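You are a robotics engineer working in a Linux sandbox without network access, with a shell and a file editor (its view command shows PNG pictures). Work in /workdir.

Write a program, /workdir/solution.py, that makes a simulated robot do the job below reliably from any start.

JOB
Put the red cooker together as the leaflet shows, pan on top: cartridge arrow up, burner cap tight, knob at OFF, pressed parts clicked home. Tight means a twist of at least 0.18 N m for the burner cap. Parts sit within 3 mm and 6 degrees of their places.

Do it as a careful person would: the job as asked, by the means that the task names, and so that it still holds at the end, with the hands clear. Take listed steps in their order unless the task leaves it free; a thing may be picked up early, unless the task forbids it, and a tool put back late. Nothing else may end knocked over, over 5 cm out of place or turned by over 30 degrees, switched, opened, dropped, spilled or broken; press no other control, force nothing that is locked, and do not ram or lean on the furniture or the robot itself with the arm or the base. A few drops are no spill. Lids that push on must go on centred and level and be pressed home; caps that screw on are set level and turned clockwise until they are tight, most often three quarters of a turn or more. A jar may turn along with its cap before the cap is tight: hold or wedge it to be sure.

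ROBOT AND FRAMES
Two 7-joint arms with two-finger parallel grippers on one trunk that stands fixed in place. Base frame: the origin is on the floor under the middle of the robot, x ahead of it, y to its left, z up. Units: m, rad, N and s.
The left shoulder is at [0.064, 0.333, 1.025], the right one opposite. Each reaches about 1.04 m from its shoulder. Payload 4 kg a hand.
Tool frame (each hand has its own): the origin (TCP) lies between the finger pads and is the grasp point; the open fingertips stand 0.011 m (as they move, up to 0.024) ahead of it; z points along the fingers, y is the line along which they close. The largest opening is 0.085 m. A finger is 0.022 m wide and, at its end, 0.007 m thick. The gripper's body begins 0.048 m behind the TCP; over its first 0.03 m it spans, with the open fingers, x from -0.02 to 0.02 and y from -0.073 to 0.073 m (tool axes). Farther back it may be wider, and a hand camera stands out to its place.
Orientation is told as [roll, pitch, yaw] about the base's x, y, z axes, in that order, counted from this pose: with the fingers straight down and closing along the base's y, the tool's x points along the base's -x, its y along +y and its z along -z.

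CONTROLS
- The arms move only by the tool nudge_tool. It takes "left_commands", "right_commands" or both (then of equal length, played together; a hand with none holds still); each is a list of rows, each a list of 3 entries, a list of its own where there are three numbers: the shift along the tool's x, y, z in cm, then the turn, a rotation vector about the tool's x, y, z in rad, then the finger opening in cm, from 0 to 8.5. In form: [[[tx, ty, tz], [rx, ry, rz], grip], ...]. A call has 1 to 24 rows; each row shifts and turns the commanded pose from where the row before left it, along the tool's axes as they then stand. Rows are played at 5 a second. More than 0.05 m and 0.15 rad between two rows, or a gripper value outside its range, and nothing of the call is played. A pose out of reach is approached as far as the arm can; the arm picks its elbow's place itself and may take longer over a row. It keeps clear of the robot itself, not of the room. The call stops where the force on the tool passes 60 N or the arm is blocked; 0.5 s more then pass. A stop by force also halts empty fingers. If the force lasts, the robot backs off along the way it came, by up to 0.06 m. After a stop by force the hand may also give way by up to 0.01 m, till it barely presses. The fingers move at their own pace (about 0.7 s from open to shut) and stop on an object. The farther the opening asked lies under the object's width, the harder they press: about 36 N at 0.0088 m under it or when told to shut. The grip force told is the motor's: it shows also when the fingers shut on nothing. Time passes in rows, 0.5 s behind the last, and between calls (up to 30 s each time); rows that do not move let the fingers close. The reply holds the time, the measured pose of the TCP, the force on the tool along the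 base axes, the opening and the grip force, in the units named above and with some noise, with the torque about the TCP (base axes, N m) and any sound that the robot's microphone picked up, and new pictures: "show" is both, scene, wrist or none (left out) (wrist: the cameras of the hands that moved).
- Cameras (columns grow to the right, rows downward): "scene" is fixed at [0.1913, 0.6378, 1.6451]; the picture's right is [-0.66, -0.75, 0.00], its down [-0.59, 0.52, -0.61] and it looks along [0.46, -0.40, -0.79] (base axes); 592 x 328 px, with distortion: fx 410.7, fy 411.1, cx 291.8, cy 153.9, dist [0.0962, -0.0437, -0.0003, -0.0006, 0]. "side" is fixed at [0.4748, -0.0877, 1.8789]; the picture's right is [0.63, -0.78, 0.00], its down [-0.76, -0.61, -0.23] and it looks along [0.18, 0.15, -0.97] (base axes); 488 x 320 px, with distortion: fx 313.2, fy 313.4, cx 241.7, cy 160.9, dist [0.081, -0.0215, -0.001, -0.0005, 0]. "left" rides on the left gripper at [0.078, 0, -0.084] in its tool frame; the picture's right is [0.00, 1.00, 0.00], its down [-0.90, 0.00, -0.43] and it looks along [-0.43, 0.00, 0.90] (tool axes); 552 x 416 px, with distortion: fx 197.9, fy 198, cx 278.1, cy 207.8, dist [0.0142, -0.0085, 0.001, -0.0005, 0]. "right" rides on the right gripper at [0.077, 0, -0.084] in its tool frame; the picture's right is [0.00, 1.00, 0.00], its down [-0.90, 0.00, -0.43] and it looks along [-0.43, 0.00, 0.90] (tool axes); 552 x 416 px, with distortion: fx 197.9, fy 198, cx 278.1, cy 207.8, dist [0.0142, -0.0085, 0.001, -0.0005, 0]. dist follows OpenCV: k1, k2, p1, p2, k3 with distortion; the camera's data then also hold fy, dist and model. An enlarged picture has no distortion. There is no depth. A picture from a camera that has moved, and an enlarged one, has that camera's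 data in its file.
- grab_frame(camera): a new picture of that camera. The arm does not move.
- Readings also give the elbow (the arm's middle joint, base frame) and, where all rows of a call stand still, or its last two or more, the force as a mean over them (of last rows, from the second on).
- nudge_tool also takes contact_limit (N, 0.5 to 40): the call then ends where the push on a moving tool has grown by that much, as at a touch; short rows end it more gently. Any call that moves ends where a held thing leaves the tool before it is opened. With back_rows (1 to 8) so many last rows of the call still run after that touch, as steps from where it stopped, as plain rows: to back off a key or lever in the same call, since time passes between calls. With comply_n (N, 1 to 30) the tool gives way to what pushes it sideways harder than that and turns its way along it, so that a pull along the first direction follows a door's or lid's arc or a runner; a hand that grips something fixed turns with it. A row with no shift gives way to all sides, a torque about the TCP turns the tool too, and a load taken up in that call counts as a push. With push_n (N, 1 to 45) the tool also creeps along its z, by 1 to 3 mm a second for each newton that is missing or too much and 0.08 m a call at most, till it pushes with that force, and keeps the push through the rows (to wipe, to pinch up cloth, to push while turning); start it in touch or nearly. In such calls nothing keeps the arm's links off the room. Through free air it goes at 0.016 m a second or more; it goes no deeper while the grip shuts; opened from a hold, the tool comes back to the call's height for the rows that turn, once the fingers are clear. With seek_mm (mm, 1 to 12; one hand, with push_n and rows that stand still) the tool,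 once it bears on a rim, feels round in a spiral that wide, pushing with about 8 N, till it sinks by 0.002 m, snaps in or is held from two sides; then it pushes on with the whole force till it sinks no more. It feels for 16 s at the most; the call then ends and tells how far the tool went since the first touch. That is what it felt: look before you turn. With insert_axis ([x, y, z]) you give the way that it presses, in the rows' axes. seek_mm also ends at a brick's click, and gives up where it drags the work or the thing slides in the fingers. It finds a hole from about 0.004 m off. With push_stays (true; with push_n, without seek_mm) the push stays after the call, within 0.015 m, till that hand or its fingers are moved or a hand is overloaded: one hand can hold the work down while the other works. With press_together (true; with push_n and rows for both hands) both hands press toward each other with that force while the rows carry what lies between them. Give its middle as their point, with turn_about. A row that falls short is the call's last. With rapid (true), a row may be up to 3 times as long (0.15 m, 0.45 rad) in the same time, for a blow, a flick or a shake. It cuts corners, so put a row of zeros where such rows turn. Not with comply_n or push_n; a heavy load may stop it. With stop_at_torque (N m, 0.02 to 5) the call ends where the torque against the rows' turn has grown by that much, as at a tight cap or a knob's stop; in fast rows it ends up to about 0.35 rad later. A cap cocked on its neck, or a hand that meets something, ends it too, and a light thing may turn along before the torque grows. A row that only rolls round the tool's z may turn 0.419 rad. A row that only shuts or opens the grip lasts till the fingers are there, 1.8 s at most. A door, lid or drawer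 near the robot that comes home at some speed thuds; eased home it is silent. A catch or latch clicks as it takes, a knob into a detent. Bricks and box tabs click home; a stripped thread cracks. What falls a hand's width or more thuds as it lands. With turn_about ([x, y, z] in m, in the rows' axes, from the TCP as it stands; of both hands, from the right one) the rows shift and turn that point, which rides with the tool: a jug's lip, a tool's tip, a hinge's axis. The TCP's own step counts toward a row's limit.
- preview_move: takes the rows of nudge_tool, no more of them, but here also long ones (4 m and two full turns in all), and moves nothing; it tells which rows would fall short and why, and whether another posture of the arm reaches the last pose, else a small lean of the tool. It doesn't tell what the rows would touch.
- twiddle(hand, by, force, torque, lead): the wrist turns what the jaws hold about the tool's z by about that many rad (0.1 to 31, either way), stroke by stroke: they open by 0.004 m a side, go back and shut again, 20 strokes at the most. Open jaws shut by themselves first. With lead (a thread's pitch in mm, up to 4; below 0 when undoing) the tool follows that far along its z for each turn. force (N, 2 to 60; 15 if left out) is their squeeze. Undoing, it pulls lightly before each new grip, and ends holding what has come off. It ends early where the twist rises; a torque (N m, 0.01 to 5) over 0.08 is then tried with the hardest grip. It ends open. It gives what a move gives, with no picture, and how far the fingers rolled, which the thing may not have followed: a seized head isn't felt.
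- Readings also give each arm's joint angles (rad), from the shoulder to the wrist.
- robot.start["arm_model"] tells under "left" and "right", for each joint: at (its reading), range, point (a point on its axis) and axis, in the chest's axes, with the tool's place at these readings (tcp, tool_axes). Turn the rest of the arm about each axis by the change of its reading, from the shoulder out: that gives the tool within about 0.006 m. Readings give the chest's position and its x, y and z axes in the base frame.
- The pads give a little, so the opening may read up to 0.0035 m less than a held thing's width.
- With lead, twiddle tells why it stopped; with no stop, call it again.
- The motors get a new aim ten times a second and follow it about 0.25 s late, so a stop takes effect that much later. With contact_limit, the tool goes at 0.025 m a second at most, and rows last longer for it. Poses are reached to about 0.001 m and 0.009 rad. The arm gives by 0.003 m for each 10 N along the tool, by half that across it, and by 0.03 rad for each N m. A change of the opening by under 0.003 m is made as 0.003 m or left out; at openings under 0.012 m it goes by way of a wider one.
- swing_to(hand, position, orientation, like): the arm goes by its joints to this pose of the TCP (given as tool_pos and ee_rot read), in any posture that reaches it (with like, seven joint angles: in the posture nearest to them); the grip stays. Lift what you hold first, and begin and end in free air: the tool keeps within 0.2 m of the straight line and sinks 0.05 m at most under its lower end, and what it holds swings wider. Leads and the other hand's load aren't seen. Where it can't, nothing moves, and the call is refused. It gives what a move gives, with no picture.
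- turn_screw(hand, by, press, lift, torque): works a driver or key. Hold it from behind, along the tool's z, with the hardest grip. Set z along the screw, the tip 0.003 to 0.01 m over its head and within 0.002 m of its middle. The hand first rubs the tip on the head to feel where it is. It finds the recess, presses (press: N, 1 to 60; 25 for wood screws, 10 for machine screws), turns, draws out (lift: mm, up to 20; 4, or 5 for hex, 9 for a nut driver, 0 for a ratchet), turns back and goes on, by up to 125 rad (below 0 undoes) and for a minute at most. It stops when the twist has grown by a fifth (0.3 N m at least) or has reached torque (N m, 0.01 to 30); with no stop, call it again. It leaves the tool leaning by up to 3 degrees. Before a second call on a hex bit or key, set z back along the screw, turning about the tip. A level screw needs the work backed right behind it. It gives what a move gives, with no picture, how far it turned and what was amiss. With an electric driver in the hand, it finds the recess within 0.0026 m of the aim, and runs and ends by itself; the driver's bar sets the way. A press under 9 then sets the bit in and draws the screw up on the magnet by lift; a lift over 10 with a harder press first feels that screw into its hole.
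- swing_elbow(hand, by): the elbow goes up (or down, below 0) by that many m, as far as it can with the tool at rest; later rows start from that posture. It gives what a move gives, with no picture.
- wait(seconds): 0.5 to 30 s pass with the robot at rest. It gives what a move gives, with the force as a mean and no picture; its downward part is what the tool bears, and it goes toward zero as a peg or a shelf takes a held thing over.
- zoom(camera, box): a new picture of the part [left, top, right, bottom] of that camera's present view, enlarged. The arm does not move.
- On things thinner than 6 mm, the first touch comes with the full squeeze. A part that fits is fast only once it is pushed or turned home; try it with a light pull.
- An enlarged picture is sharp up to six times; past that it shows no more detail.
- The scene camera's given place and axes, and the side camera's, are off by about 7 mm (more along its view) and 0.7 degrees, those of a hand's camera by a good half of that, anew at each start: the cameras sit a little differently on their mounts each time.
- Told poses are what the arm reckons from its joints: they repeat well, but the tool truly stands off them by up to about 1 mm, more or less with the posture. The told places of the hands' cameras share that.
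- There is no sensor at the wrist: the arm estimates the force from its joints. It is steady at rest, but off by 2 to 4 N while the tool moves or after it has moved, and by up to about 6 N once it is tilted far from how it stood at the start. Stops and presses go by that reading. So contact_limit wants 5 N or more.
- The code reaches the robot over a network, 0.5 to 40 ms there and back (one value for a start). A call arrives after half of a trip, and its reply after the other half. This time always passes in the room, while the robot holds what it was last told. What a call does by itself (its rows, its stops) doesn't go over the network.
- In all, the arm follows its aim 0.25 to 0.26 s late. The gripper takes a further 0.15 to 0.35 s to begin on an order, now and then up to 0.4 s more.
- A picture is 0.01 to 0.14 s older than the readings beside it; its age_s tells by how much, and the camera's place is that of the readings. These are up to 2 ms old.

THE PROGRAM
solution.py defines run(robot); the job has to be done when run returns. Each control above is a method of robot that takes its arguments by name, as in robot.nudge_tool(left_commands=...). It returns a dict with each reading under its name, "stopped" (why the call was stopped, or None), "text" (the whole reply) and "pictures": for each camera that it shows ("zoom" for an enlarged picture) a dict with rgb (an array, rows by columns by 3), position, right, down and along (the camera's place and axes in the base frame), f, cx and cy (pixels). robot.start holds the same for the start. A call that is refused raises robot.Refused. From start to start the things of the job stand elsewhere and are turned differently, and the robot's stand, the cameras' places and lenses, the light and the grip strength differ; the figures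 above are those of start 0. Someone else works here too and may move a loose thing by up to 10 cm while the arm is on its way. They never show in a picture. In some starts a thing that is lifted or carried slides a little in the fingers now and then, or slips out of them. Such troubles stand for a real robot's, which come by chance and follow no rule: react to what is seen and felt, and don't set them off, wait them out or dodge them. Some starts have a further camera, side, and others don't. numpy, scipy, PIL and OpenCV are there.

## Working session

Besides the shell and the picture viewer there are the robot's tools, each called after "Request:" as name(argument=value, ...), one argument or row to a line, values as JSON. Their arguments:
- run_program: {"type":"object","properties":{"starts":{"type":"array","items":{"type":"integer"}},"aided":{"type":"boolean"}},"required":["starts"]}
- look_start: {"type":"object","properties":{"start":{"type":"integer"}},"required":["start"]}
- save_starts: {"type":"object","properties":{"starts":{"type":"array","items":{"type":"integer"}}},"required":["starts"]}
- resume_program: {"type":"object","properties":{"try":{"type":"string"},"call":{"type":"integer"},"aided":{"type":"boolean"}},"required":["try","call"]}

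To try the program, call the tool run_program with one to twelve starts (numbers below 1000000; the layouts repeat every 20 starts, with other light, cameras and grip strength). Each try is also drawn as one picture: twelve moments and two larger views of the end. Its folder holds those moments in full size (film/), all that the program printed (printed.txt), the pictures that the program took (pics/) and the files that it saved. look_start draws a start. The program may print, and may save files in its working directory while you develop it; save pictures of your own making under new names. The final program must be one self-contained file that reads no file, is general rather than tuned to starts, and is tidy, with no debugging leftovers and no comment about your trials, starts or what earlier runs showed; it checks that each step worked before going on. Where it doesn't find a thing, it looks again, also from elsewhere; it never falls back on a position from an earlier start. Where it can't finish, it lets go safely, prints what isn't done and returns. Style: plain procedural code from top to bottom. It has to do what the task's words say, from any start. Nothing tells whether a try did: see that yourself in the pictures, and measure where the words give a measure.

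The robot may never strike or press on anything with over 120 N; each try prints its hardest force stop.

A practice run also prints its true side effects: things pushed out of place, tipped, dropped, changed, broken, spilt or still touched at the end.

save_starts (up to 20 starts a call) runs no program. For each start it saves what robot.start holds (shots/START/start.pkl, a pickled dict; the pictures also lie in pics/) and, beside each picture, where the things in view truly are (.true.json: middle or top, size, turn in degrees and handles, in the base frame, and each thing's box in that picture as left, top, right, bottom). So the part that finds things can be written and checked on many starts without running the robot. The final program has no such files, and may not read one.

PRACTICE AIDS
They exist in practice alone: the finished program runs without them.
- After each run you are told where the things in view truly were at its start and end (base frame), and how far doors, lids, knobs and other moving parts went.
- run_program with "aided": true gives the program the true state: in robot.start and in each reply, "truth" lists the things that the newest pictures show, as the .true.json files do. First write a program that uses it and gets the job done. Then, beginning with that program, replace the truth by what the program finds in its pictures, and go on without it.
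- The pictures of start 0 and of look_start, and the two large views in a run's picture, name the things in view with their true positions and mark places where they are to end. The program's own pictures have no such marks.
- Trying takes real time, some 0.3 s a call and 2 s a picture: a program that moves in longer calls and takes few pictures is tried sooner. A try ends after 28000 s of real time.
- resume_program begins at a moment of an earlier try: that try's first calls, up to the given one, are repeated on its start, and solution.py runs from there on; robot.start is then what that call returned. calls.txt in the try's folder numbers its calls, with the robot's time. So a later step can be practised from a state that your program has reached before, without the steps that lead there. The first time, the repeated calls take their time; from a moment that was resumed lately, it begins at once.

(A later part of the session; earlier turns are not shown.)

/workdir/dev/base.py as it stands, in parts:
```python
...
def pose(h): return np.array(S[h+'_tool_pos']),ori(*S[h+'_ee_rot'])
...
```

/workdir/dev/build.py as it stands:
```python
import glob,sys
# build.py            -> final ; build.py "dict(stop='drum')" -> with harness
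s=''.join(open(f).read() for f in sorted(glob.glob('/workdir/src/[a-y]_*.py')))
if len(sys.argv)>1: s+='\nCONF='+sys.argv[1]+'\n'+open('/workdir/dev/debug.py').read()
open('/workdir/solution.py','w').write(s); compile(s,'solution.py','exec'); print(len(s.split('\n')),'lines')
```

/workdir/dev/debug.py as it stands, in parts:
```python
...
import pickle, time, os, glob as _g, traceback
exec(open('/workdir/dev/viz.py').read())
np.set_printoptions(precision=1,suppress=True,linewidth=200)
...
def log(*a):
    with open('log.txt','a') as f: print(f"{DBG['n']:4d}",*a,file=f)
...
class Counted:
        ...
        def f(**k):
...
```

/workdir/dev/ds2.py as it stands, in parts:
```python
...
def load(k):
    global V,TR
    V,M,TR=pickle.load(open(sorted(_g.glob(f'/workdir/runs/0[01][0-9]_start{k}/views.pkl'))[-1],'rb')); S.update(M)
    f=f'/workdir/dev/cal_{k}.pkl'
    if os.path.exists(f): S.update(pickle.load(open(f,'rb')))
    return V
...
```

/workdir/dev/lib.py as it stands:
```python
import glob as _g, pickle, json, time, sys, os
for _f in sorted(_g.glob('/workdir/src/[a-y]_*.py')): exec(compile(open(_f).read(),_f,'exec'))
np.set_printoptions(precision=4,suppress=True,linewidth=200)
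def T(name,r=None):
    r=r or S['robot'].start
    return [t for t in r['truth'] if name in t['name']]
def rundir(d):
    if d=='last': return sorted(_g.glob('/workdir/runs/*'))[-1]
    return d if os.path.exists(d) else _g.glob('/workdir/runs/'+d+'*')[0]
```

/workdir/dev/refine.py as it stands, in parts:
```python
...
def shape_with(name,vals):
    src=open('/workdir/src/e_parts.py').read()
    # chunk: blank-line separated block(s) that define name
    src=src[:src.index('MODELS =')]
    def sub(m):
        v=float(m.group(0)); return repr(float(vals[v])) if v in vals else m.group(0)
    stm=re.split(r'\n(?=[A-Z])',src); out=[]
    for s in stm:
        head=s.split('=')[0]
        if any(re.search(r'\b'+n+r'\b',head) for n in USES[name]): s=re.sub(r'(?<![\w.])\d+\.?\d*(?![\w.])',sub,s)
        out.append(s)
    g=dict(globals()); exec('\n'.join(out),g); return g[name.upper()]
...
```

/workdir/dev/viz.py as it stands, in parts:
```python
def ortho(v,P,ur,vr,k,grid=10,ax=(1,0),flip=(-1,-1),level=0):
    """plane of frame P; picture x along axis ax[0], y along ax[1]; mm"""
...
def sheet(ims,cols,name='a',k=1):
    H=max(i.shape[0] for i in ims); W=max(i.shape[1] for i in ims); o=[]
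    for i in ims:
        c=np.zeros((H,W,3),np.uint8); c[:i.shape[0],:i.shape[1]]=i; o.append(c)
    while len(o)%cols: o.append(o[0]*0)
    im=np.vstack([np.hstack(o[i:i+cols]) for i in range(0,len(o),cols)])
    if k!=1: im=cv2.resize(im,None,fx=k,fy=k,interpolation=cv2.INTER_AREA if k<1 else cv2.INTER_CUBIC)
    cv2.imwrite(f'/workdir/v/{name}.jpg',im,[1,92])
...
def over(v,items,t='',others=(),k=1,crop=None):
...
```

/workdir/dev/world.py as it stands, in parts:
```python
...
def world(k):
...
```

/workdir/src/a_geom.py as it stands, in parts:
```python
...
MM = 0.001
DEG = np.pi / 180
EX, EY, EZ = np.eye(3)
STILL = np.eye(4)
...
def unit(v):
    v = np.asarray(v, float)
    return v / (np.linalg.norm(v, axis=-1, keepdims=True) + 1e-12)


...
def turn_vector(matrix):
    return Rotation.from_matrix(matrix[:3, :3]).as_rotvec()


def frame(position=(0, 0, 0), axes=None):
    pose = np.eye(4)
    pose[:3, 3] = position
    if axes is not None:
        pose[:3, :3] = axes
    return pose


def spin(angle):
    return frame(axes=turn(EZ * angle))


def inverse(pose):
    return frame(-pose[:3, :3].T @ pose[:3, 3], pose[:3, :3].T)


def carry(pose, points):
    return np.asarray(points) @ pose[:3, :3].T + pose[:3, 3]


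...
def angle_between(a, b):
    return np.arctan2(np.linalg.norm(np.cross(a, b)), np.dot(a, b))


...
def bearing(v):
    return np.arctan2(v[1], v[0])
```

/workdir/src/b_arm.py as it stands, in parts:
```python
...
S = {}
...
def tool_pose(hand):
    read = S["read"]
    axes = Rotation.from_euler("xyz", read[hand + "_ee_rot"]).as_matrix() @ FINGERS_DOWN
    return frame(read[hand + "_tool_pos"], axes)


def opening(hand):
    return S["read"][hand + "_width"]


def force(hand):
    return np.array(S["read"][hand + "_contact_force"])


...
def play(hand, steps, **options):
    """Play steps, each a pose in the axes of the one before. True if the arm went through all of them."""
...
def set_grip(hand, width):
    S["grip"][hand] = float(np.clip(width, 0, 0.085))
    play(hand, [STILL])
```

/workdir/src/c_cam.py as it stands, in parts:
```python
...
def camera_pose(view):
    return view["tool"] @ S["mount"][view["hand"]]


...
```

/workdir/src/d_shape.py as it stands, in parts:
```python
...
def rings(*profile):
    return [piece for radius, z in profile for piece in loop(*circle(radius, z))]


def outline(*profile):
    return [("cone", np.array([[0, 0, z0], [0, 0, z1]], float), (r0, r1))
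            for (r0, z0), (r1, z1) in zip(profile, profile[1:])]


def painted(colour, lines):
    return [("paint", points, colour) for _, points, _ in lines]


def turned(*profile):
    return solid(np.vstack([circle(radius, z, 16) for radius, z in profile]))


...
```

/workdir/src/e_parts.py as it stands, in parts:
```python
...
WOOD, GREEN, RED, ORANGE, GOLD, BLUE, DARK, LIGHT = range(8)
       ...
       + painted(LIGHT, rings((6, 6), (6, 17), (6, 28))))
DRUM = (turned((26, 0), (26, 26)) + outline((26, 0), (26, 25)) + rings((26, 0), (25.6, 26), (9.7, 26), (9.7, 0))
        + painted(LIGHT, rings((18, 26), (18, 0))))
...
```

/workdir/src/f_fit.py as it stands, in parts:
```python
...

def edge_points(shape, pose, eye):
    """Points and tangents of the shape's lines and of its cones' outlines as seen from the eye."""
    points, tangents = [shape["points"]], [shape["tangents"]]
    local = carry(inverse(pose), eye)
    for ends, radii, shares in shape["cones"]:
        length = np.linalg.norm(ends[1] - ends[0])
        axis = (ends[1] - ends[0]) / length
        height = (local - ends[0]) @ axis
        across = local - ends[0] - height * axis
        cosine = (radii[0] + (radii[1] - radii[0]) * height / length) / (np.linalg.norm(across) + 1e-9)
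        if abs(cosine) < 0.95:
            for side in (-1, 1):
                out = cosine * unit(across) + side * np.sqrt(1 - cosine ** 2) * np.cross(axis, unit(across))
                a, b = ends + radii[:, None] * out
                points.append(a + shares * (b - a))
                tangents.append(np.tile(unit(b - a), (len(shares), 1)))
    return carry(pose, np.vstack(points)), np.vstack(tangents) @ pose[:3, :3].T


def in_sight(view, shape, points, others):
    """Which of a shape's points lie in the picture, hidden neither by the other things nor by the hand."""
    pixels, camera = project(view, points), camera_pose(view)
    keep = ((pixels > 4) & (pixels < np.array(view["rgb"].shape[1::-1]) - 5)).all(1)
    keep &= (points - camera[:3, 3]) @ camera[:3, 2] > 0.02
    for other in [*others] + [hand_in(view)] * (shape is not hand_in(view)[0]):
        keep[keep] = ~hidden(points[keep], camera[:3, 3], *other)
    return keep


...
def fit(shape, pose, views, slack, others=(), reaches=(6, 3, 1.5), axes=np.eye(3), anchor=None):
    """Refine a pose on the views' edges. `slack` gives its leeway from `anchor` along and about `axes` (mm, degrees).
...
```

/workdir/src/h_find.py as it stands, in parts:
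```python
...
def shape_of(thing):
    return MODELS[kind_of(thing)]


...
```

```bash
cd /workdir; cut -c1-330 runs/011_start16/log.txt; echo; grep -v spot runs/011_start3/log.txt | cut -c1-330
```

```text
  25 spot case 689.7 166.3 749.2 0.6 -0.4 -1.8 0.79 3s
  32 mount left -1.4 4.1 1.4 -0.4 -0.3 0.1 case 688.0 165.1 750.5 -0.0 -0.0 -1.8
  41 mount right 4.5 4.0 1.0 0.0 0.4 -0.2 case 688.7 164.8 752.4 -0.0 -0.0 -1.7
  41 spot plate 784.6 605.9 749.9 0.7 0.6 63.8 0.82 1s
  41 spot hood 740.8 -67.8 749.3 0.1 -0.1 5.2 0.86 1s
  41 spot cartridge 597.1 -22.7 786.1 -89.9 29.3 178.8 0.62 1s
  41 spot pan 698.6 -328.9 765.5 10.8 32.5 9.0 0.62 6s
  41 spot drum 530.0 617.4 746.7 0.3 -20.5 -0.5 0.72 5s
  41 spot cap 608.1 531.5 754.5 -3.2 5.1 4.9 0.62 1s
  41 spot knob 553.4 361.4 749.3 3.0 0.8 127.7 0.57 13s
  41 spot lever 506.5 328.7 761.7 169.5 50.5 -178.7 0.19 1s
  41 spot pin 525.9 156.3 743.7 5.7 -79.6 -84.4 0.81 5s
  41 ===== stock call 41 t=68 real 90
  48 best pin 530.5 153.2 757.4 80.2 -88.2 -155.7 |case -157.8 -16.4 5.0 80.2 -88.2 -153.9 0.77 0.65 1s pic 1
  48 PLAN pin ('left', 'seat', 'cost 3.4', 'tilt 35', 'w 12/28/28', 'lean 55') 3s
  56     nudge_tool {'contact_limit': 8} F [-4.1  0.   1.4] w 27.5 | 
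  59   hold pin False w 12.2 shift [ 2.1 -0.5 -1.1] turn [-0.5 -2.4 -3.3] 0.27 0.25 0.21 0.24 pic 2
  61     nudge_tool {} F [-2.3 -0.4  0.3] w 27.5 | heard: thud
  61   picked pin False t=132
  66 best pin 486.1 165.3 736.2 -109.1 -88.4 -161.0 |case -202.5 -5.7 -16.2 -109.1 -88.4 -159.2 0.13 0.13 1s pic 3
  70 spot pin 639.9 214.3 808.2 175.9 -85.3 24.9 0.57 1s
  74 best pin 649.2 217.8 807.3 -170.6 -53.4 10.5 |case -41.2 51.8 54.9 -170.5 -53.4 12.2 0.41 0.33 1s pic 4
  94 spot pin 687.5 99.1 763.4 -6.2 4.0 -0.2 0.56 6s
  98 best pin 668.2 122.8 794.3 -139.2 -85.4 -41.4 |case -19.2 -42.7 41.9 -139.2 -85.4 -39.6 0.28 0.28 1s pic 5
 118 spot pin 632.3 117.9 794.0 -1.5 -86.0 178.3 0.68 5s
 122 best pin 636.6 92.5 769.0 -155.5 -83.2 65.3 |case -49.9 -73.9 16.5 -155.4 -83.2 67.0 0.29 0.24 1s pic 6
 122 ===== pin False call 122 t=216 real 205
 127 best drum 531.2 615.2 748.4 -5.0 -21.9 11.4 |case -171.2 445.3 -4.0 -5.0 -21.9 13.2 0.70 1s pic 7
 127 PLAN drum ('left', 'seat', 'cost 0.6', 'tilt 20', 'w 52/68/68', 'lean 2') 1s
 134     nudge_tool {'contact_limit': 8} F [-1.9  0.4 -1.6] w 67.8 | 
 137   hold drum True w 51.8 shift [ 0.2 -0.  -0.3] turn [-0.  0.  0.] 0.75 0.75 0.75 0.75 pic 8
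 137   picked drum True t=240
 140   case True moved -0.8 0.7 -1.0 0.0 0.0 -0.0 0.75 0.65 pic 9
 141   hold drum True w 51.8 shift [0.1 0.  0.1] turn [-0.  -1.2  0.4] 0.78 0.78 0.78 0.30 pic 10
 145     nudge_tool {'contact_limit': 6} F [-2.1 -1.   1.2] w 51.8 | stopped in row 17 (left hand): the force on the tool changed by as much as was asked; the commanded pose now lies on the row's line, as far along as the tool got
 145   NOTE touch drum 0.1
 153 best drum 690.4 221.0 796.8 0.1 0.3 48.8 |case 0.7 55.5 45.4 0.1 0.3 50.6 0.72 1s pic 11
 153   home? drum True [0.9 0.4 0.3]
 153 ===== drum True call 153 t=265 real 247
 153 END real 247

  32 mount left 3.4 -1.1 1.3 -0.1 0.2 -0.6 case 684.9 75.0 752.1 -0.0 0.0 -0.0
  40 mount right -4.3 -4.4 8.5 0.1 0.3 -0.3 case 685.1 75.6 752.3 -0.0 -0.0 0.0
  40 ===== stock call 40 t=70 real 92
  46 best pin 624.7 358.4 758.4 30.9 -89.6 87.5 |case -60.4 282.7 6.1 31.4 -89.6 87.0 0.74 0.48 1s pic 1
  46 PLAN pin ('left', 'rest 560.7 -284.9 752.3 0.0 0.0 180.0', 'cost 8.1', 'tilt 70', 'w 12/28/28', 'lean 20') 7s
  54     nudge_tool {'contact_limit': 8} F [-0.4 -0.7  1.8] w 28.2 | 
  57   hold pin True w 12.2 shift [1.6 0.2 3.2] turn [-0.1 13.  -0.6] 0.44 0.49 0.37 0.49 pic 2
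  57   picked pin True t=134
  60   hold pin True w 12.2 shift [0.9 0.  0.1] turn [-0.   3.4 -0.1] 0.59 0.29 0.08 0.59 pic 3
  64     nudge_tool {'contact_limit': 5} F [-3.1  0.6  1.1] w 12.2 | stopped in row 7 (left hand): the force on the tool changed by as much as was asked; the commanded pose now lies on the row's line, as far along as the tool got
  73 best pin 556.3 -286.3 758.6 87.2 -86.9 82.3 |case -128.9 -361.9 6.3 87.3 -86.9 82.2 0.71 0.59 1s pic 4
  73 PLAN pin ('right', 'rest 570.7 -327.6 758.4 60.0 -90.0 0.0', 'cost 10.5', 'tilt 90', 'w 12/23/28', 'lean 0') 7s
  80     nudge_tool {'contact_limit': 8} F [-0.1  1.2  1.6] w 23.0 | 
  83   hold pin True w 11.5 shift [-2.2  0.3  6.3] turn [-0.   9.6 -0.2] 0.37 0.26 0.27 0.36 pic 5
  83   picked pin True t=189
  85   hold pin True w 11.5 shift [-1.2  0.1  2. ] turn [-0.   0.2 -0.3] 0.37 0.36 0.33 0.37 pic 6
  89     nudge_tool {'contact_limit': 5} F [-1.1 -0.2  2.2] w 11.5 | 
  96 best pin 562.7 -325.8 758.4 82.0 -88.5 -22.0 |case -122.4 -401.5 6.0 82.2 -88.5 -22.2 0.72 0.52 1s pic 7
  96 PLAN pin ('right', 'seat', 'cost 3.4', 'tilt 35', 'w 12/28/28', 'lean 55') 2s
 102     nudge_tool {'contact_limit': 8} F [ 0.1 -0.2  2.8] w 28.2 | 
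 105   hold pin True w 11.5 shift [ 0.8 -0.1 -1.2] turn [-0.1  0.1 -0.5] 0.31 0.20 0.29 0.31 pic 8
 105   picked pin True t=227
 109   case True moved -0.5 -0.3 0.1 0.0 0.0 0.1 0.31 0.65 pic 9
 110   hold pin True w 11.5 shift [ 0.6 -0.  -0.9] turn [-0.   0.1 -0.1] 0.40 0.40 0.38 0.30 pic 10
 112     nudge_tool {'contact_limit': 6} F [-0.4 -0.3  0.8] w 11.5 | stopped in row 5 (right hand): the force on the tool changed by as much as was asked; the commanded pose now lies on the row's line, as far along as the tool got
 112   NOTE touch pin 6.1
 113     nudge_tool {'push_n': 40} F [-13.4 -12.4  37.8] w 11.5 | heard: snap
 113   NOTE pressed pin -0.1
 115     nudge_tool {} F [-0.8  1.2  0.9] w 28.5 | stops so far: 1, the hardest at 60 N stopped in row 2 (right hand): the force on the tool passed its limit at 60 N (the readings are from after the stop); the commanded pose is now the measured one
 122 best pin 648.0 129.6 792.8 0.1 -0.2 179.4 |case -36.6 54.3 40.4 0.1 -0.2 179.3 0.59 0.49 1s pic 11
 122   home? pin True [0.7 2.4 0.2]
 122 ===== pin True call 122 t=263 real 254
 127 best drum 531.1 527.8 751.9 0.2 0.6 -1.3 |case -153.1 452.6 -0.5 0.2 0.6 -1.4 0.70 0s pic 12
 127 PLAN drum ('left', 'seat', 'cost 0.0', 'tilt 0', 'w 52/68/68', 'lean 1') 0s
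 134     nudge_tool {'contact_limit': 8} F [-1.   0.9  0.3] w 68.5 | stops so far: 1, the hardest at 60 N
 137   hold drum True w 51.5 shift [-0.6 -0.  -0. ] turn [-0.1 -0.9  0.2] 0.70 0.70 0.70 0.70 pic 13
 137   picked drum True t=284
 140   case True moved -0.2 -0.3 0.0 0.0 -0.0 -0.1 0.70 0.65 pic 14
 141   hold drum True w 51.5 shift [ 0.1  0.  -0.2] turn [-0.  -0.   0.1] 0.82 0.82 0.81 0.82 pic 15
 145     nudge_tool {'contact_limit': 6} F [-3.3 -1.3  4. ] w 51.5 | stops so far: 1, the hardest at 60 N stopped in row 15 (left hand): the force on the tool changed by as much as was asked; the commanded pose now lies on the row's line, as far along as the tool got
 145   NOTE touch drum 1.4
 152 best drum 684.8 129.7 797.7 -0.1 0.0 135.7 |case 0.3 54.7 45.3 -0.1 0.0 135.8 0.81 0s pic 16
 152   home? drum True [0.4 0.3 0.1]
 152 ===== drum True call 152 t=305 real 293
 152 END real 293
```

```bash
cd /workdir; cat > dev/pics.py <<'E'
import sys,glob,cv2,numpy as np
exec(open('/workdir/dev/viz.py').read())
# pics.py cols scale run:n,n,n ...   (debug pictures, split into single views)
ims=[]
for a in sys.argv[3:]:
    r,ns=a.split(':'); d=glob.glob('/workdir/runs/'+r.replace('_','_start'))[0]
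    for n in ns.split(','):
        part=None
        if n[-1] in 'abc': part='abc'.index(n[-1]); n=n[:-1]
        im=cv2.imread(glob.glob(f'{d}/dbg/{int(n):03d}_*')[0]); k=max(round(im.shape[1]/552),1); w=im.shape[1]//k
        ims+=[im[:,i*w:(i+1)*w] for i in range(k) if part in(None,i)]
sheet(ims,int(sys.argv[1]),k=float(sys.argv[2]))
E
python3 dev/pics.py 3 0.9 011_16:2 011_3:2,3,5,8,10; grep -A22 '##### 11[345] ' runs/011_start3/replies.txt | grep -v 'left\|chest\|elbow\|joint' | cut -c1-250
```

```text
##### 113 nudge_tool {'right_commands': 8, 'push_n': 40, 'insert_axis': [-0.567939289917337, 0.011522609863216788, 0.8229897887763441]} 
 t: 242.0
right_tool_pos: [0.6335, 0.1303, 0.8252]
right_ee_rot: [-0.021, 0.633, 3.112]
right_contact_force: [-13.4, -12.4, 37.8]
right_mean force: [-9.47, -8.45, 25.02]
right_wrist_torque: [-0.47, -0.15, -0.12]
right_width: 0.0115
right_grip_force: 48.5
--
##### 114 nudge_tool {'right_commands': 1} 
 t: 244.3
right_tool_pos: [0.6331, 0.1305, 0.8252]
right_ee_rot: [-0.016, 0.642, 3.112]
right_contact_force: [0.3, -0.2, 0.9]
right_mean force: [0.07, -0.34, 0.85]
right_wrist_torque: [0.09, 0.17, 0.31]
right_width: 0.0285
right_grip_force: 0.0
##### 115 nudge_tool {'right_commands': 4} 
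 t: 245.2
right_tool_pos: [0.6328, 0.1291, 0.8177]
right_ee_rot: [-0.009, 0.609, 3.126]
right_contact_force: [-0.8, 1.2, 0.9]
right_wrist_torque: [-0.39, -0.17, 0.06]
right_width: 0.0285
right_grip_force: 0.3
stops so far: 1, the hardest at 60 N
stopped in row 2 (right hand): the force on the tool passed its limit at 60 N (the readings are from after the stop); the commanded pose is now the measured one
```

View /workdir/v/a.jpg

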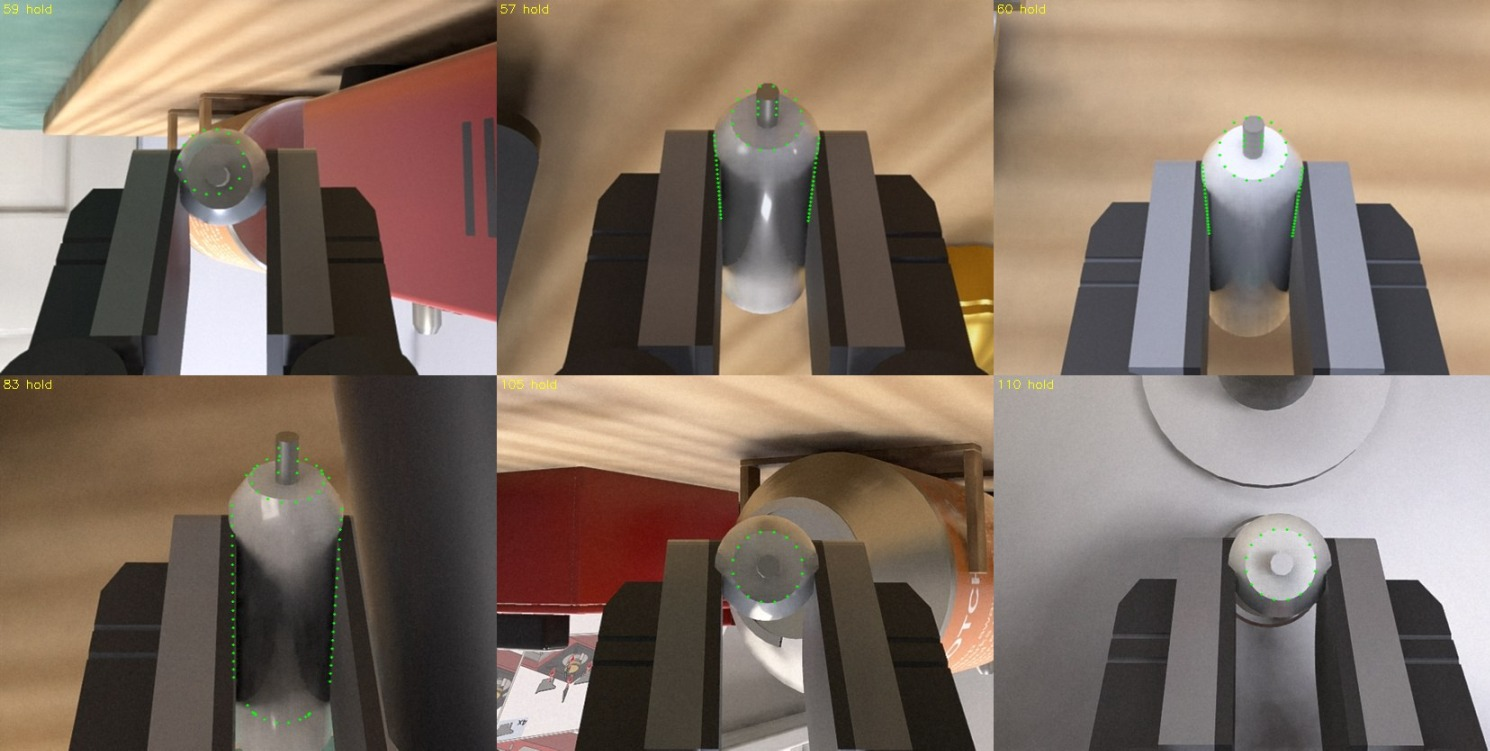

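```bash
cd /workdir; for n in 111 112 113 114 115 116; do awk "/^##### $n /{f=1;print;next} /^#####/{f=0} f" runs/011_start3/replies.txt | grep -v 'left\|chest\|grip_force\|width' | cut -c1-200; done; ls runs/011_start3/film; sed -n 110,117p runs/011_start3/calls.txt
```

```text
##### 111 nudge_tool {'right_commands': 3} 
 t: 238.3
right_tool_pos: [0.6304, 0.1305, 0.8407]
right_ee_rot: [-0.007, 0.611, 3.129]
right_contact_force: [0.5, 0.1, 0.4]
right_wrist_torque: [-0.09, 0.06, 0.26]
right_joint angles: [1.011, 0.963, 0.307, 1.21, 0.365, 0.616, -1.154]
right_elbow: [0.2492, -0.0392, 1.2631]
right joints allow a turn about the tool's z of: [2.793, -4.538]
##### 112 nudge_tool {'right_commands': 7, 'contact_limit': 6} 
 t: 239.8
right_tool_pos: [0.631, 0.1303, 0.8319]
right_ee_rot: [-0.014, 0.604, 3.126]
right_contact_force: [-0.4, -0.3, 0.8]
right_wrist_torque: [-0.05, -0.27, -0.03]
right_joint angles: [1.004, 0.976, 0.304, 1.211, 0.361, 0.602, -1.154]
right_elbow: [0.2519, -0.038, 1.2591]
right joints allow a turn about the tool's z of: [2.793, -4.712]
stopped in row 5 (right hand): the force on the tool changed by as much as was asked; the commanded pose now lies on the row's line, as far along as the tool got
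##### 113 nudge_tool {'right_commands': 8, 'push_n': 40, 'insert_axis': [-0.567939289917337, 0.011522609863216788, 0.8229897887763441]} 
 t: 242.0
right_tool_pos: [0.6335, 0.1303, 0.8252]
right_ee_rot: [-0.021, 0.633, 3.112]
right_contact_force: [-13.4, -12.4, 37.8]
right_mean force: [-9.47, -8.45, 25.02]
right_wrist_torque: [-0.47, -0.15, -0.12]
right_joint angles: [1.031, 0.995, 0.344, 1.229, 0.37, 0.56, -1.199]
right_elbow: [0.2471, -0.0292, 1.252]
right joints allow a turn about the tool's z of: [2.793, -4.712]
heard: snap
##### 114 nudge_tool {'right_commands': 1} 
 t: 244.3
right_tool_pos: [0.6331, 0.1305, 0.8252]
right_ee_rot: [-0.016, 0.642, 3.112]
right_contact_force: [0.3, -0.2, 0.9]
right_mean force: [0.07, -0.34, 0.85]
right_wrist_torque: [0.09, 0.17, 0.31]
right_joint angles: [1.044, 0.995, 0.36, 1.236, 0.372, 0.555, -1.21]
right_elbow: [0.2431, -0.027, 1.2521]
right joints allow a turn about the tool's z of: [2.793, -4.712]
##### 115 nudge_tool {'right_commands': 4} 
 t: 245.2
right_tool_pos: [0.6328, 0.1291, 0.8177]
right_ee_rot: [-0.009, 0.609, 3.126]
right_contact_force: [-0.8, 1.2, 0.9]
right_wrist_torque: [-0.39, -0.17, 0.06]
right_joint angles: [1.012, 1.002, 0.321, 1.216, 0.358, 0.578, -1.168]
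right_elbow: [0.253, -0.0318, 1.2498]
right joints allow a turn about the tool's z of: [2.793, -4.712]
stops so far: 1, the hardest at 60 N
stopped in row 2 (right hand): the force on the tool passed its limit at 60 N (the readings are from after the stop); the commanded pose is now the measured one
##### 116 nudge_tool {'right_commands': 1} 
 t: 246.6
right_tool_pos: [0.6328, 0.1295, 0.8174]
right_ee_rot: [-0.012, 0.611, 3.115]
right_contact_force: [-0.4, -0.6, 0.1]
right_mean force: [-0.6, 0.24, 0.58]
right_wrist_torque: [0.11, -0.07, 0.28]
right_joint angles: [1.016, 1.004, 0.326, 1.213, 0.356, 0.579, -1.178]
right_elbow: [0.2519, -0.0299, 1.2491]
right joints allow a turn about the tool's z of: [2.793, -4.712]
stops so far: 1, the hardest at 60 N
00_0s.png
01_21s.png
02_35s.png
03_60s.png
04_97s.png
05_126s.png
06_142s.png
07_175s.png
08_195s.png
09_234s.png
10_263s.png
11_305s.png
110 237.2 s zoom
111 238.3 s nudge_tool
112 239.8 s nudge_tool
113 242.0 s nudge_tool
114 244.3 s nudge_tool
115 245.2 s nudge_tool
116 246.6 s nudge_tool
117 252.2 s nudge_tool
```

```bash
cd /workdir; cat > solution.py <<'E'
exec(open('/workdir/dev/lib.py').read())
def run(robot):
    S.update(robot=robot,read=dict(robot.start),grip={'right':0.0},clicks=0); h='right'
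    def p(t): print(t,np.round(tool_pose(h)[:3,3]*1e3,1),force(h),opening(h),S['read'].get('stopped'))
    p('start'); set_grip(h,0.028); p('open')
    for k in range(3): play(h,[STILL]*2); p('still')
    up=frame(tool_pose(h)[:3,:3].T@EZ*0.002)
    for k in range(5): play(h,[up,STILL]); p('up2')
E
```

```text
(no output)
```

Request:
resume_program(
  try="011_start3",
  call=113,
)

```text
start 3: the program ran to its end; ended at 252 s after 9 calls; force stops 0; side effects: ts case is still touched; picture: runs/012_start3/film.png
truly, at the start (base frame, m): red cooker case middle [0.685, 0.075, 0.794], turned -90.0 degrees; burner drum middle [0.531, 0.528, 0.765], turned -173.0 degrees; square drip plate middle [0.725, 0.481, 0.759], turned 102.0 degrees; pan prong middle [0.815, 0.286, 0.777], turned -90.0 degrees; pan prong middle [0.77, 0.286, 0.777], turned -90.0 degrees; pan prong middle [0.725, 0.286, 0.777], turned -90.0 degrees; pan prong middle [0.68, 0.286, 0.777], turned -90.0 degrees; short orange cartridge middle [0.599, -0.183, 0.786], turned 180.0 degrees; cartridge hood middle [0.76, -0.165, 0.783], turned 90.0 degrees; little custard pan middle [0.716, -0.31, 0.801], turned 180.0 degrees; spark pin middle [0.634, 0.341, 0.758], turned -149.0 degrees; burner cap middle [0.551, 0.409, 0.76], turned 11.0 degrees; pointer knob middle [0.56, 0.34, 0.766], turned -40.0 degrees; lever grip middle [0.505, 0.304, 0.749], turned -66.0 degrees; cooker board middle [0.685, 0.08, 0.763], turned -90.0 degrees
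truly, at the end (base frame, m): red cooker case middle [0.685, 0.075, 0.794], turned -90.0 degrees; burner drum middle [0.531, 0.528, 0.765], turned -173.0 degrees; square drip plate middle [0.725, 0.481, 0.759], turned 102.0 degrees; pan prong middle [0.815, 0.286, 0.777], turned -90.0 degrees; pan prong middle [0.77, 0.286, 0.777], turned -90.0 degrees; pan prong middle [0.725, 0.286, 0.777], turned -90.0 degrees; pan prong middle [0.68, 0.286, 0.777], turned -90.0 degrees; short orange cartridge middle [0.6, -0.182, 0.786], turned 180.0 degrees; cartridge hood middle [0.76, -0.165, 0.783], turned 90.0 degrees; little custard pan middle [0.716, -0.31, 0.801], turned 180.0 degrees; spark pin middle [0.649, 0.13, 0.812], turned -79.0 degrees; burner cap middle [0.551, 0.409, 0.76], turned 11.0 degrees; pointer knob middle [0.56, 0.34, 0.766], turned -40.0 degrees; lever grip middle [0.505, 0.304, 0.749], turned -66.0 degrees; cooker board middle [0.685, 0.08, 0.763], turned -90.0 degrees; cooker leaflet middle [1.005, 0.071, 0.873], turned -79.0 degrees
start [633.4 130.3 825.1] [-13.4 -12.4  37.8] 0.0115 None
open [633.  130.5 825.1] [ 0.3 -0.2  0.9] 0.0285 None
still [633.  130.4 825. ] [ 0.2 -0.2  0.7] 0.0285 None
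still [633.  130.4 825. ] [ 0.2 -0.2  0.7] 0.0285 None
still [633.  130.4 825. ] [ 0.2 -0.2  0.8] 0.0285 None
up2 [633.2 131.7 817.7] [-6.7 -4.7 26.3] 0.0291 None
up2 [633.2 131.7 817.7] [-5.3 -3.8 25.1] 0.0291 None
up2 [633.3 131.7 817.7] [-5.4 -3.9 23. ] 0.0291 None
up2 [633.3 131.6 817.8] [-4.5 -3.4 20.7] 0.0291 None
up2 [633.3 131.6 817.8] [-3.6 -2.6 18.3] 0.0288 None
```

```bash
cd /workdir
cat > dev/rv.py <<'E'
exec(open('/workdir/dev/lib.py').read()); exec(open('/workdir/dev/viz.py').read())
import warnings; warnings.filterwarnings('ignore')
def rv(run,n):
    v=pickle.load(open(_g.glob(f"/workdir/runs/{run.replace('_','_start')}/views/{n:04d}.pkl")[0],'rb')); S.update(v.pop('S')); v['rgb']=cv2.imdecode(v['rgb'],1); return v
def rvs(run,lo,hi):
    ns=[int(f[-8:-4]) for f in sorted(_g.glob(f"/workdir/runs/{run.replace('_','_start')}/views/*.pkl"))]
    return [rv(run,n) for n in ns if lo<=n<=hi]
def state(run,n=None):
    fs=sorted(_g.glob(f"/workdir/runs/{run.replace('_','_start')}/state_*.pkl"),key=lambda f:int(f.split('_')[-1][:-4]))
    S.update(pickle.load(open(fs[-1] if n is None else [f for f in fs if f.endswith(f'_{n}.pkl')][0],'rb')))
def pose6(*a): return frame(np.array(a[:3])*MM,Rotation.from_euler('xyz',np.array(a[3:])*DEG).as_matrix())
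def sideview(v,P,ur,vr,k,grid=5):
    e=carry(inverse(P),camera_pose(v)[:3,3]); return ortho(v,P@spin(bearing(e)),ur,vr,k,grid,ax=(1,2),flip=(1,-1))
E
cat > /tmp/x.py <<'E'
exec(open('/workdir/dev/rv.py').read())
ims=[]
for run,lo,hi,P in (('011_3',41,46,pose6(624.7,358.4,758.4,30.9,-89.6,87.5)),('011_16',42,48,pose6(530.5,153.2,757.4,80.2,-88.2,-155.7)),('011_3',90,96,pose6(562.7,-325.8,758.4,82.0,-88.5,-22.0))):
    for v in rvs(run,lo,hi):
        e=carry(inverse(P),camera_pose(v)[:3,3]); print(angle_between(e-[0,0,.02],EZ)/DEG)
        ims.append(sideview(v,P,(-10,10),(-5,45),12))
sheet(ims,6)
E
python3 /tmp/x.py
```

```text
78.04972550873141
129.97520264087353
95.0491410989767
117.1137784763171
65.35712941852235
111.84858981438902
```

View /workdir/v/a.jpg

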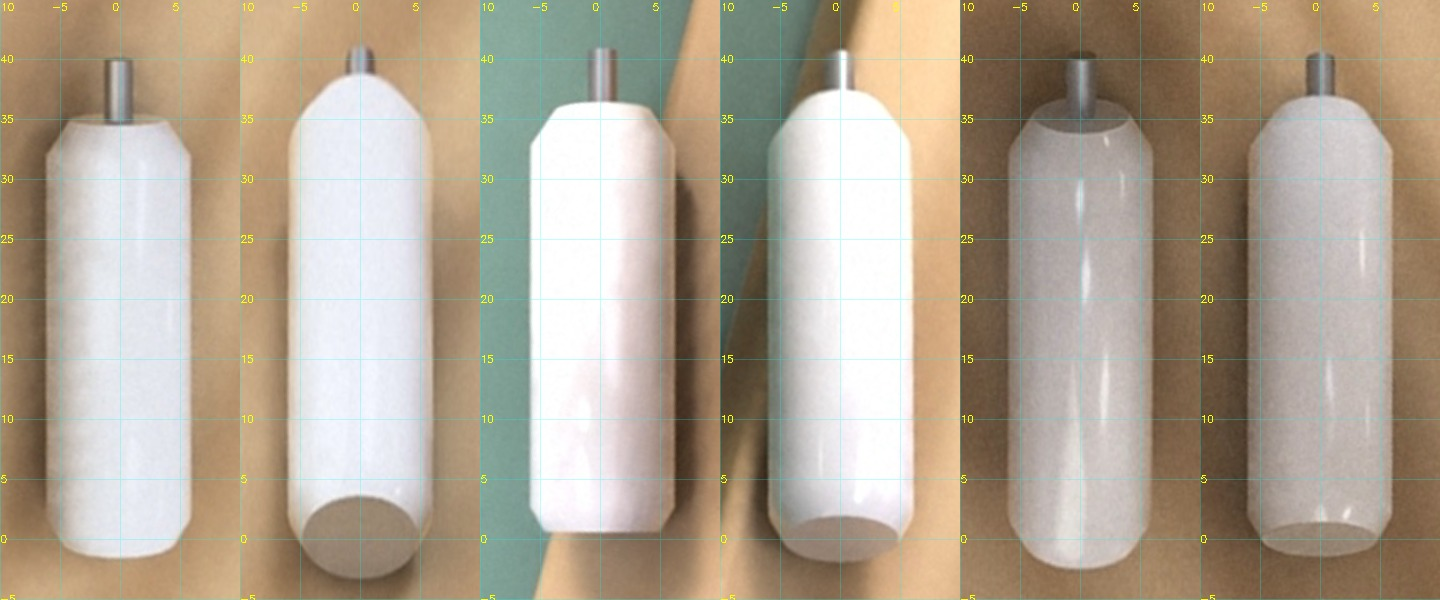

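```bash
cd /workdir; python3 - <<'E'
p='src/f_fit.py'; s=open(p).read()
i=s.index('def edge_points('); j=s.index('def in_sight(')
s=s[:i]+'''def edge_points(shape, pose, eye):
    """Points and tangents of the shape's lines and of its cones' outlines as seen from the eye."""
    points, tangents = [shape["points"]], [shape["tangents"]]
    local, last_end, last_angle = carry(inverse(pose), eye), None, None
    for ends, radii, shares in shape["cones"]:
        length = np.linalg.norm(ends[1] - ends[0])
        axis = (ends[1] - ends[0]) / length
        height = (local - ends[0]) @ axis
        across = local - ends[0] - height * axis
        cosine = (radii[0] + (radii[1] - radii[0]) * height / length) / (np.linalg.norm(across) + 1e-9)
        angle, x, y = np.arccos(np.clip(cosine, -1, 1)), unit(across), np.cross(axis, unit(across))
        for side in (-1, 1):
            if abs(cosine) < 0.95:
                a, b = ends + radii[:, None] * (cosine * x + side * np.sin(angle) * y)
                points.append(a + shares * (b - a))
                tangents.append(np.tile(unit(b - a), (len(shares), 1)))
            if last_end == (*ends[0], radii[0]):
                arc = side * np.arange(min(angle, last_angle) + 0.1, max(angle, last_angle), 0.25)[:, None]
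                points.append(ends[0] + radii[0] * (np.cos(arc) * x + np.sin(arc) * y))
                tangents.append(np.cos(arc) * y - np.sin(arc) * x)
        last_end, last_angle = (*ends[1], radii[1]), angle
    return carry(pose, np.vstack(points)), np.vstack(tangents) @ pose[:3, :3].T


'''+s[j:]
open(p,'w').write(s)
p='src/e_parts.py'; s=open(p).read()
i=s.index('PIN = ('); j=s.index('DRUM = (')
s=s[:i]+'''PIN = (turned((4.8, 0), (6, 2), (6, 32), (4.1, 35)) + turned((1.2, 35), (1.2, 40))
       + outline((4.8, 0), (6, 2), (6, 32), (4.1, 35)) + outline((1.2, 35), (1.2, 40)) + rings((4.8, 0), (4.1, 35), (1.2, 40))
       + painted(LIGHT, rings((6, 6), (6, 17), (6, 28), (3, 35))))
'''+s[j:]
open(p,'w').write(s)
E
cat > /tmp/x.py <<'E'
exec(open('/workdir/dev/rv.py').read())
ims=[]
for run,n in (('011_16',59),('011_3',57),('011_3',83),('011_3',105),('011_3',137)):
    v=rv(run,n); th=list(S['held'])[0]; sh=shape_of(th); tool=v['tool']; P=tool@S['held'][th]
    for sl in ((0.7,0.3,0.7,0.5,1,1),(2,0.3,2,0.5,4,1)):
        Q,s=fit(sh,P,[v],sl,(),(3,2,1.5,1.5),tool[:3,:3])
        print(run,n,tool[:3,:3].T@(carry(Q,sh['middle'])-carry(P,sh['middle']))*1e3,tool[:3,:3].T@turn_vector(Q@inverse(P))/DEG,round(s,2))
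        ims.append(over(v,[(sh,Q)],f'{n} {s:.2f}',k=1,crop=300))
sheet(ims,4)
E
python3 /tmp/x.py
```

```text
011_16 59 [-0.0732 -0.0937  0.1305] [-0.1781 -0.2214 -0.5191] 0.46
011_16 59 [-0.3761 -0.2047  0.2466] [-0.0552 -0.9904 -0.194 ] 0.46
011_3 57 [-0.456  -0.0249  0.1911] [ 0.0217 -0.5876  0.2345] 0.51
011_3 57 [-1.6841 -0.038   1.7749] [ 0.0371 -1.4741  0.4142] 0.53
011_3 83 [-0.454   0.2891  0.3661] [-0.0003  0.1129 -0.9022] 0.43
011_3 83 [-1.2198  0.289   1.5778] [-0.0001 -0.3229 -0.7603] 0.43
011_3 105 [-0.1372 -0.068   0.1633] [-0.0829 -0.0143 -0.2276] 0.48
011_3 105 [-0.3203 -0.071   0.3398] [-0.0724 -0.1777 -0.2009] 0.48
011_3 137 [-0.5145  0.0023 -0.019 ] [-0.0498 -0.7627  0.0219] 0.7
011_3 137 [-0.5592 -0.0031 -0.0095] [-0.0506 -0.8875  0.0228] 0.7
```

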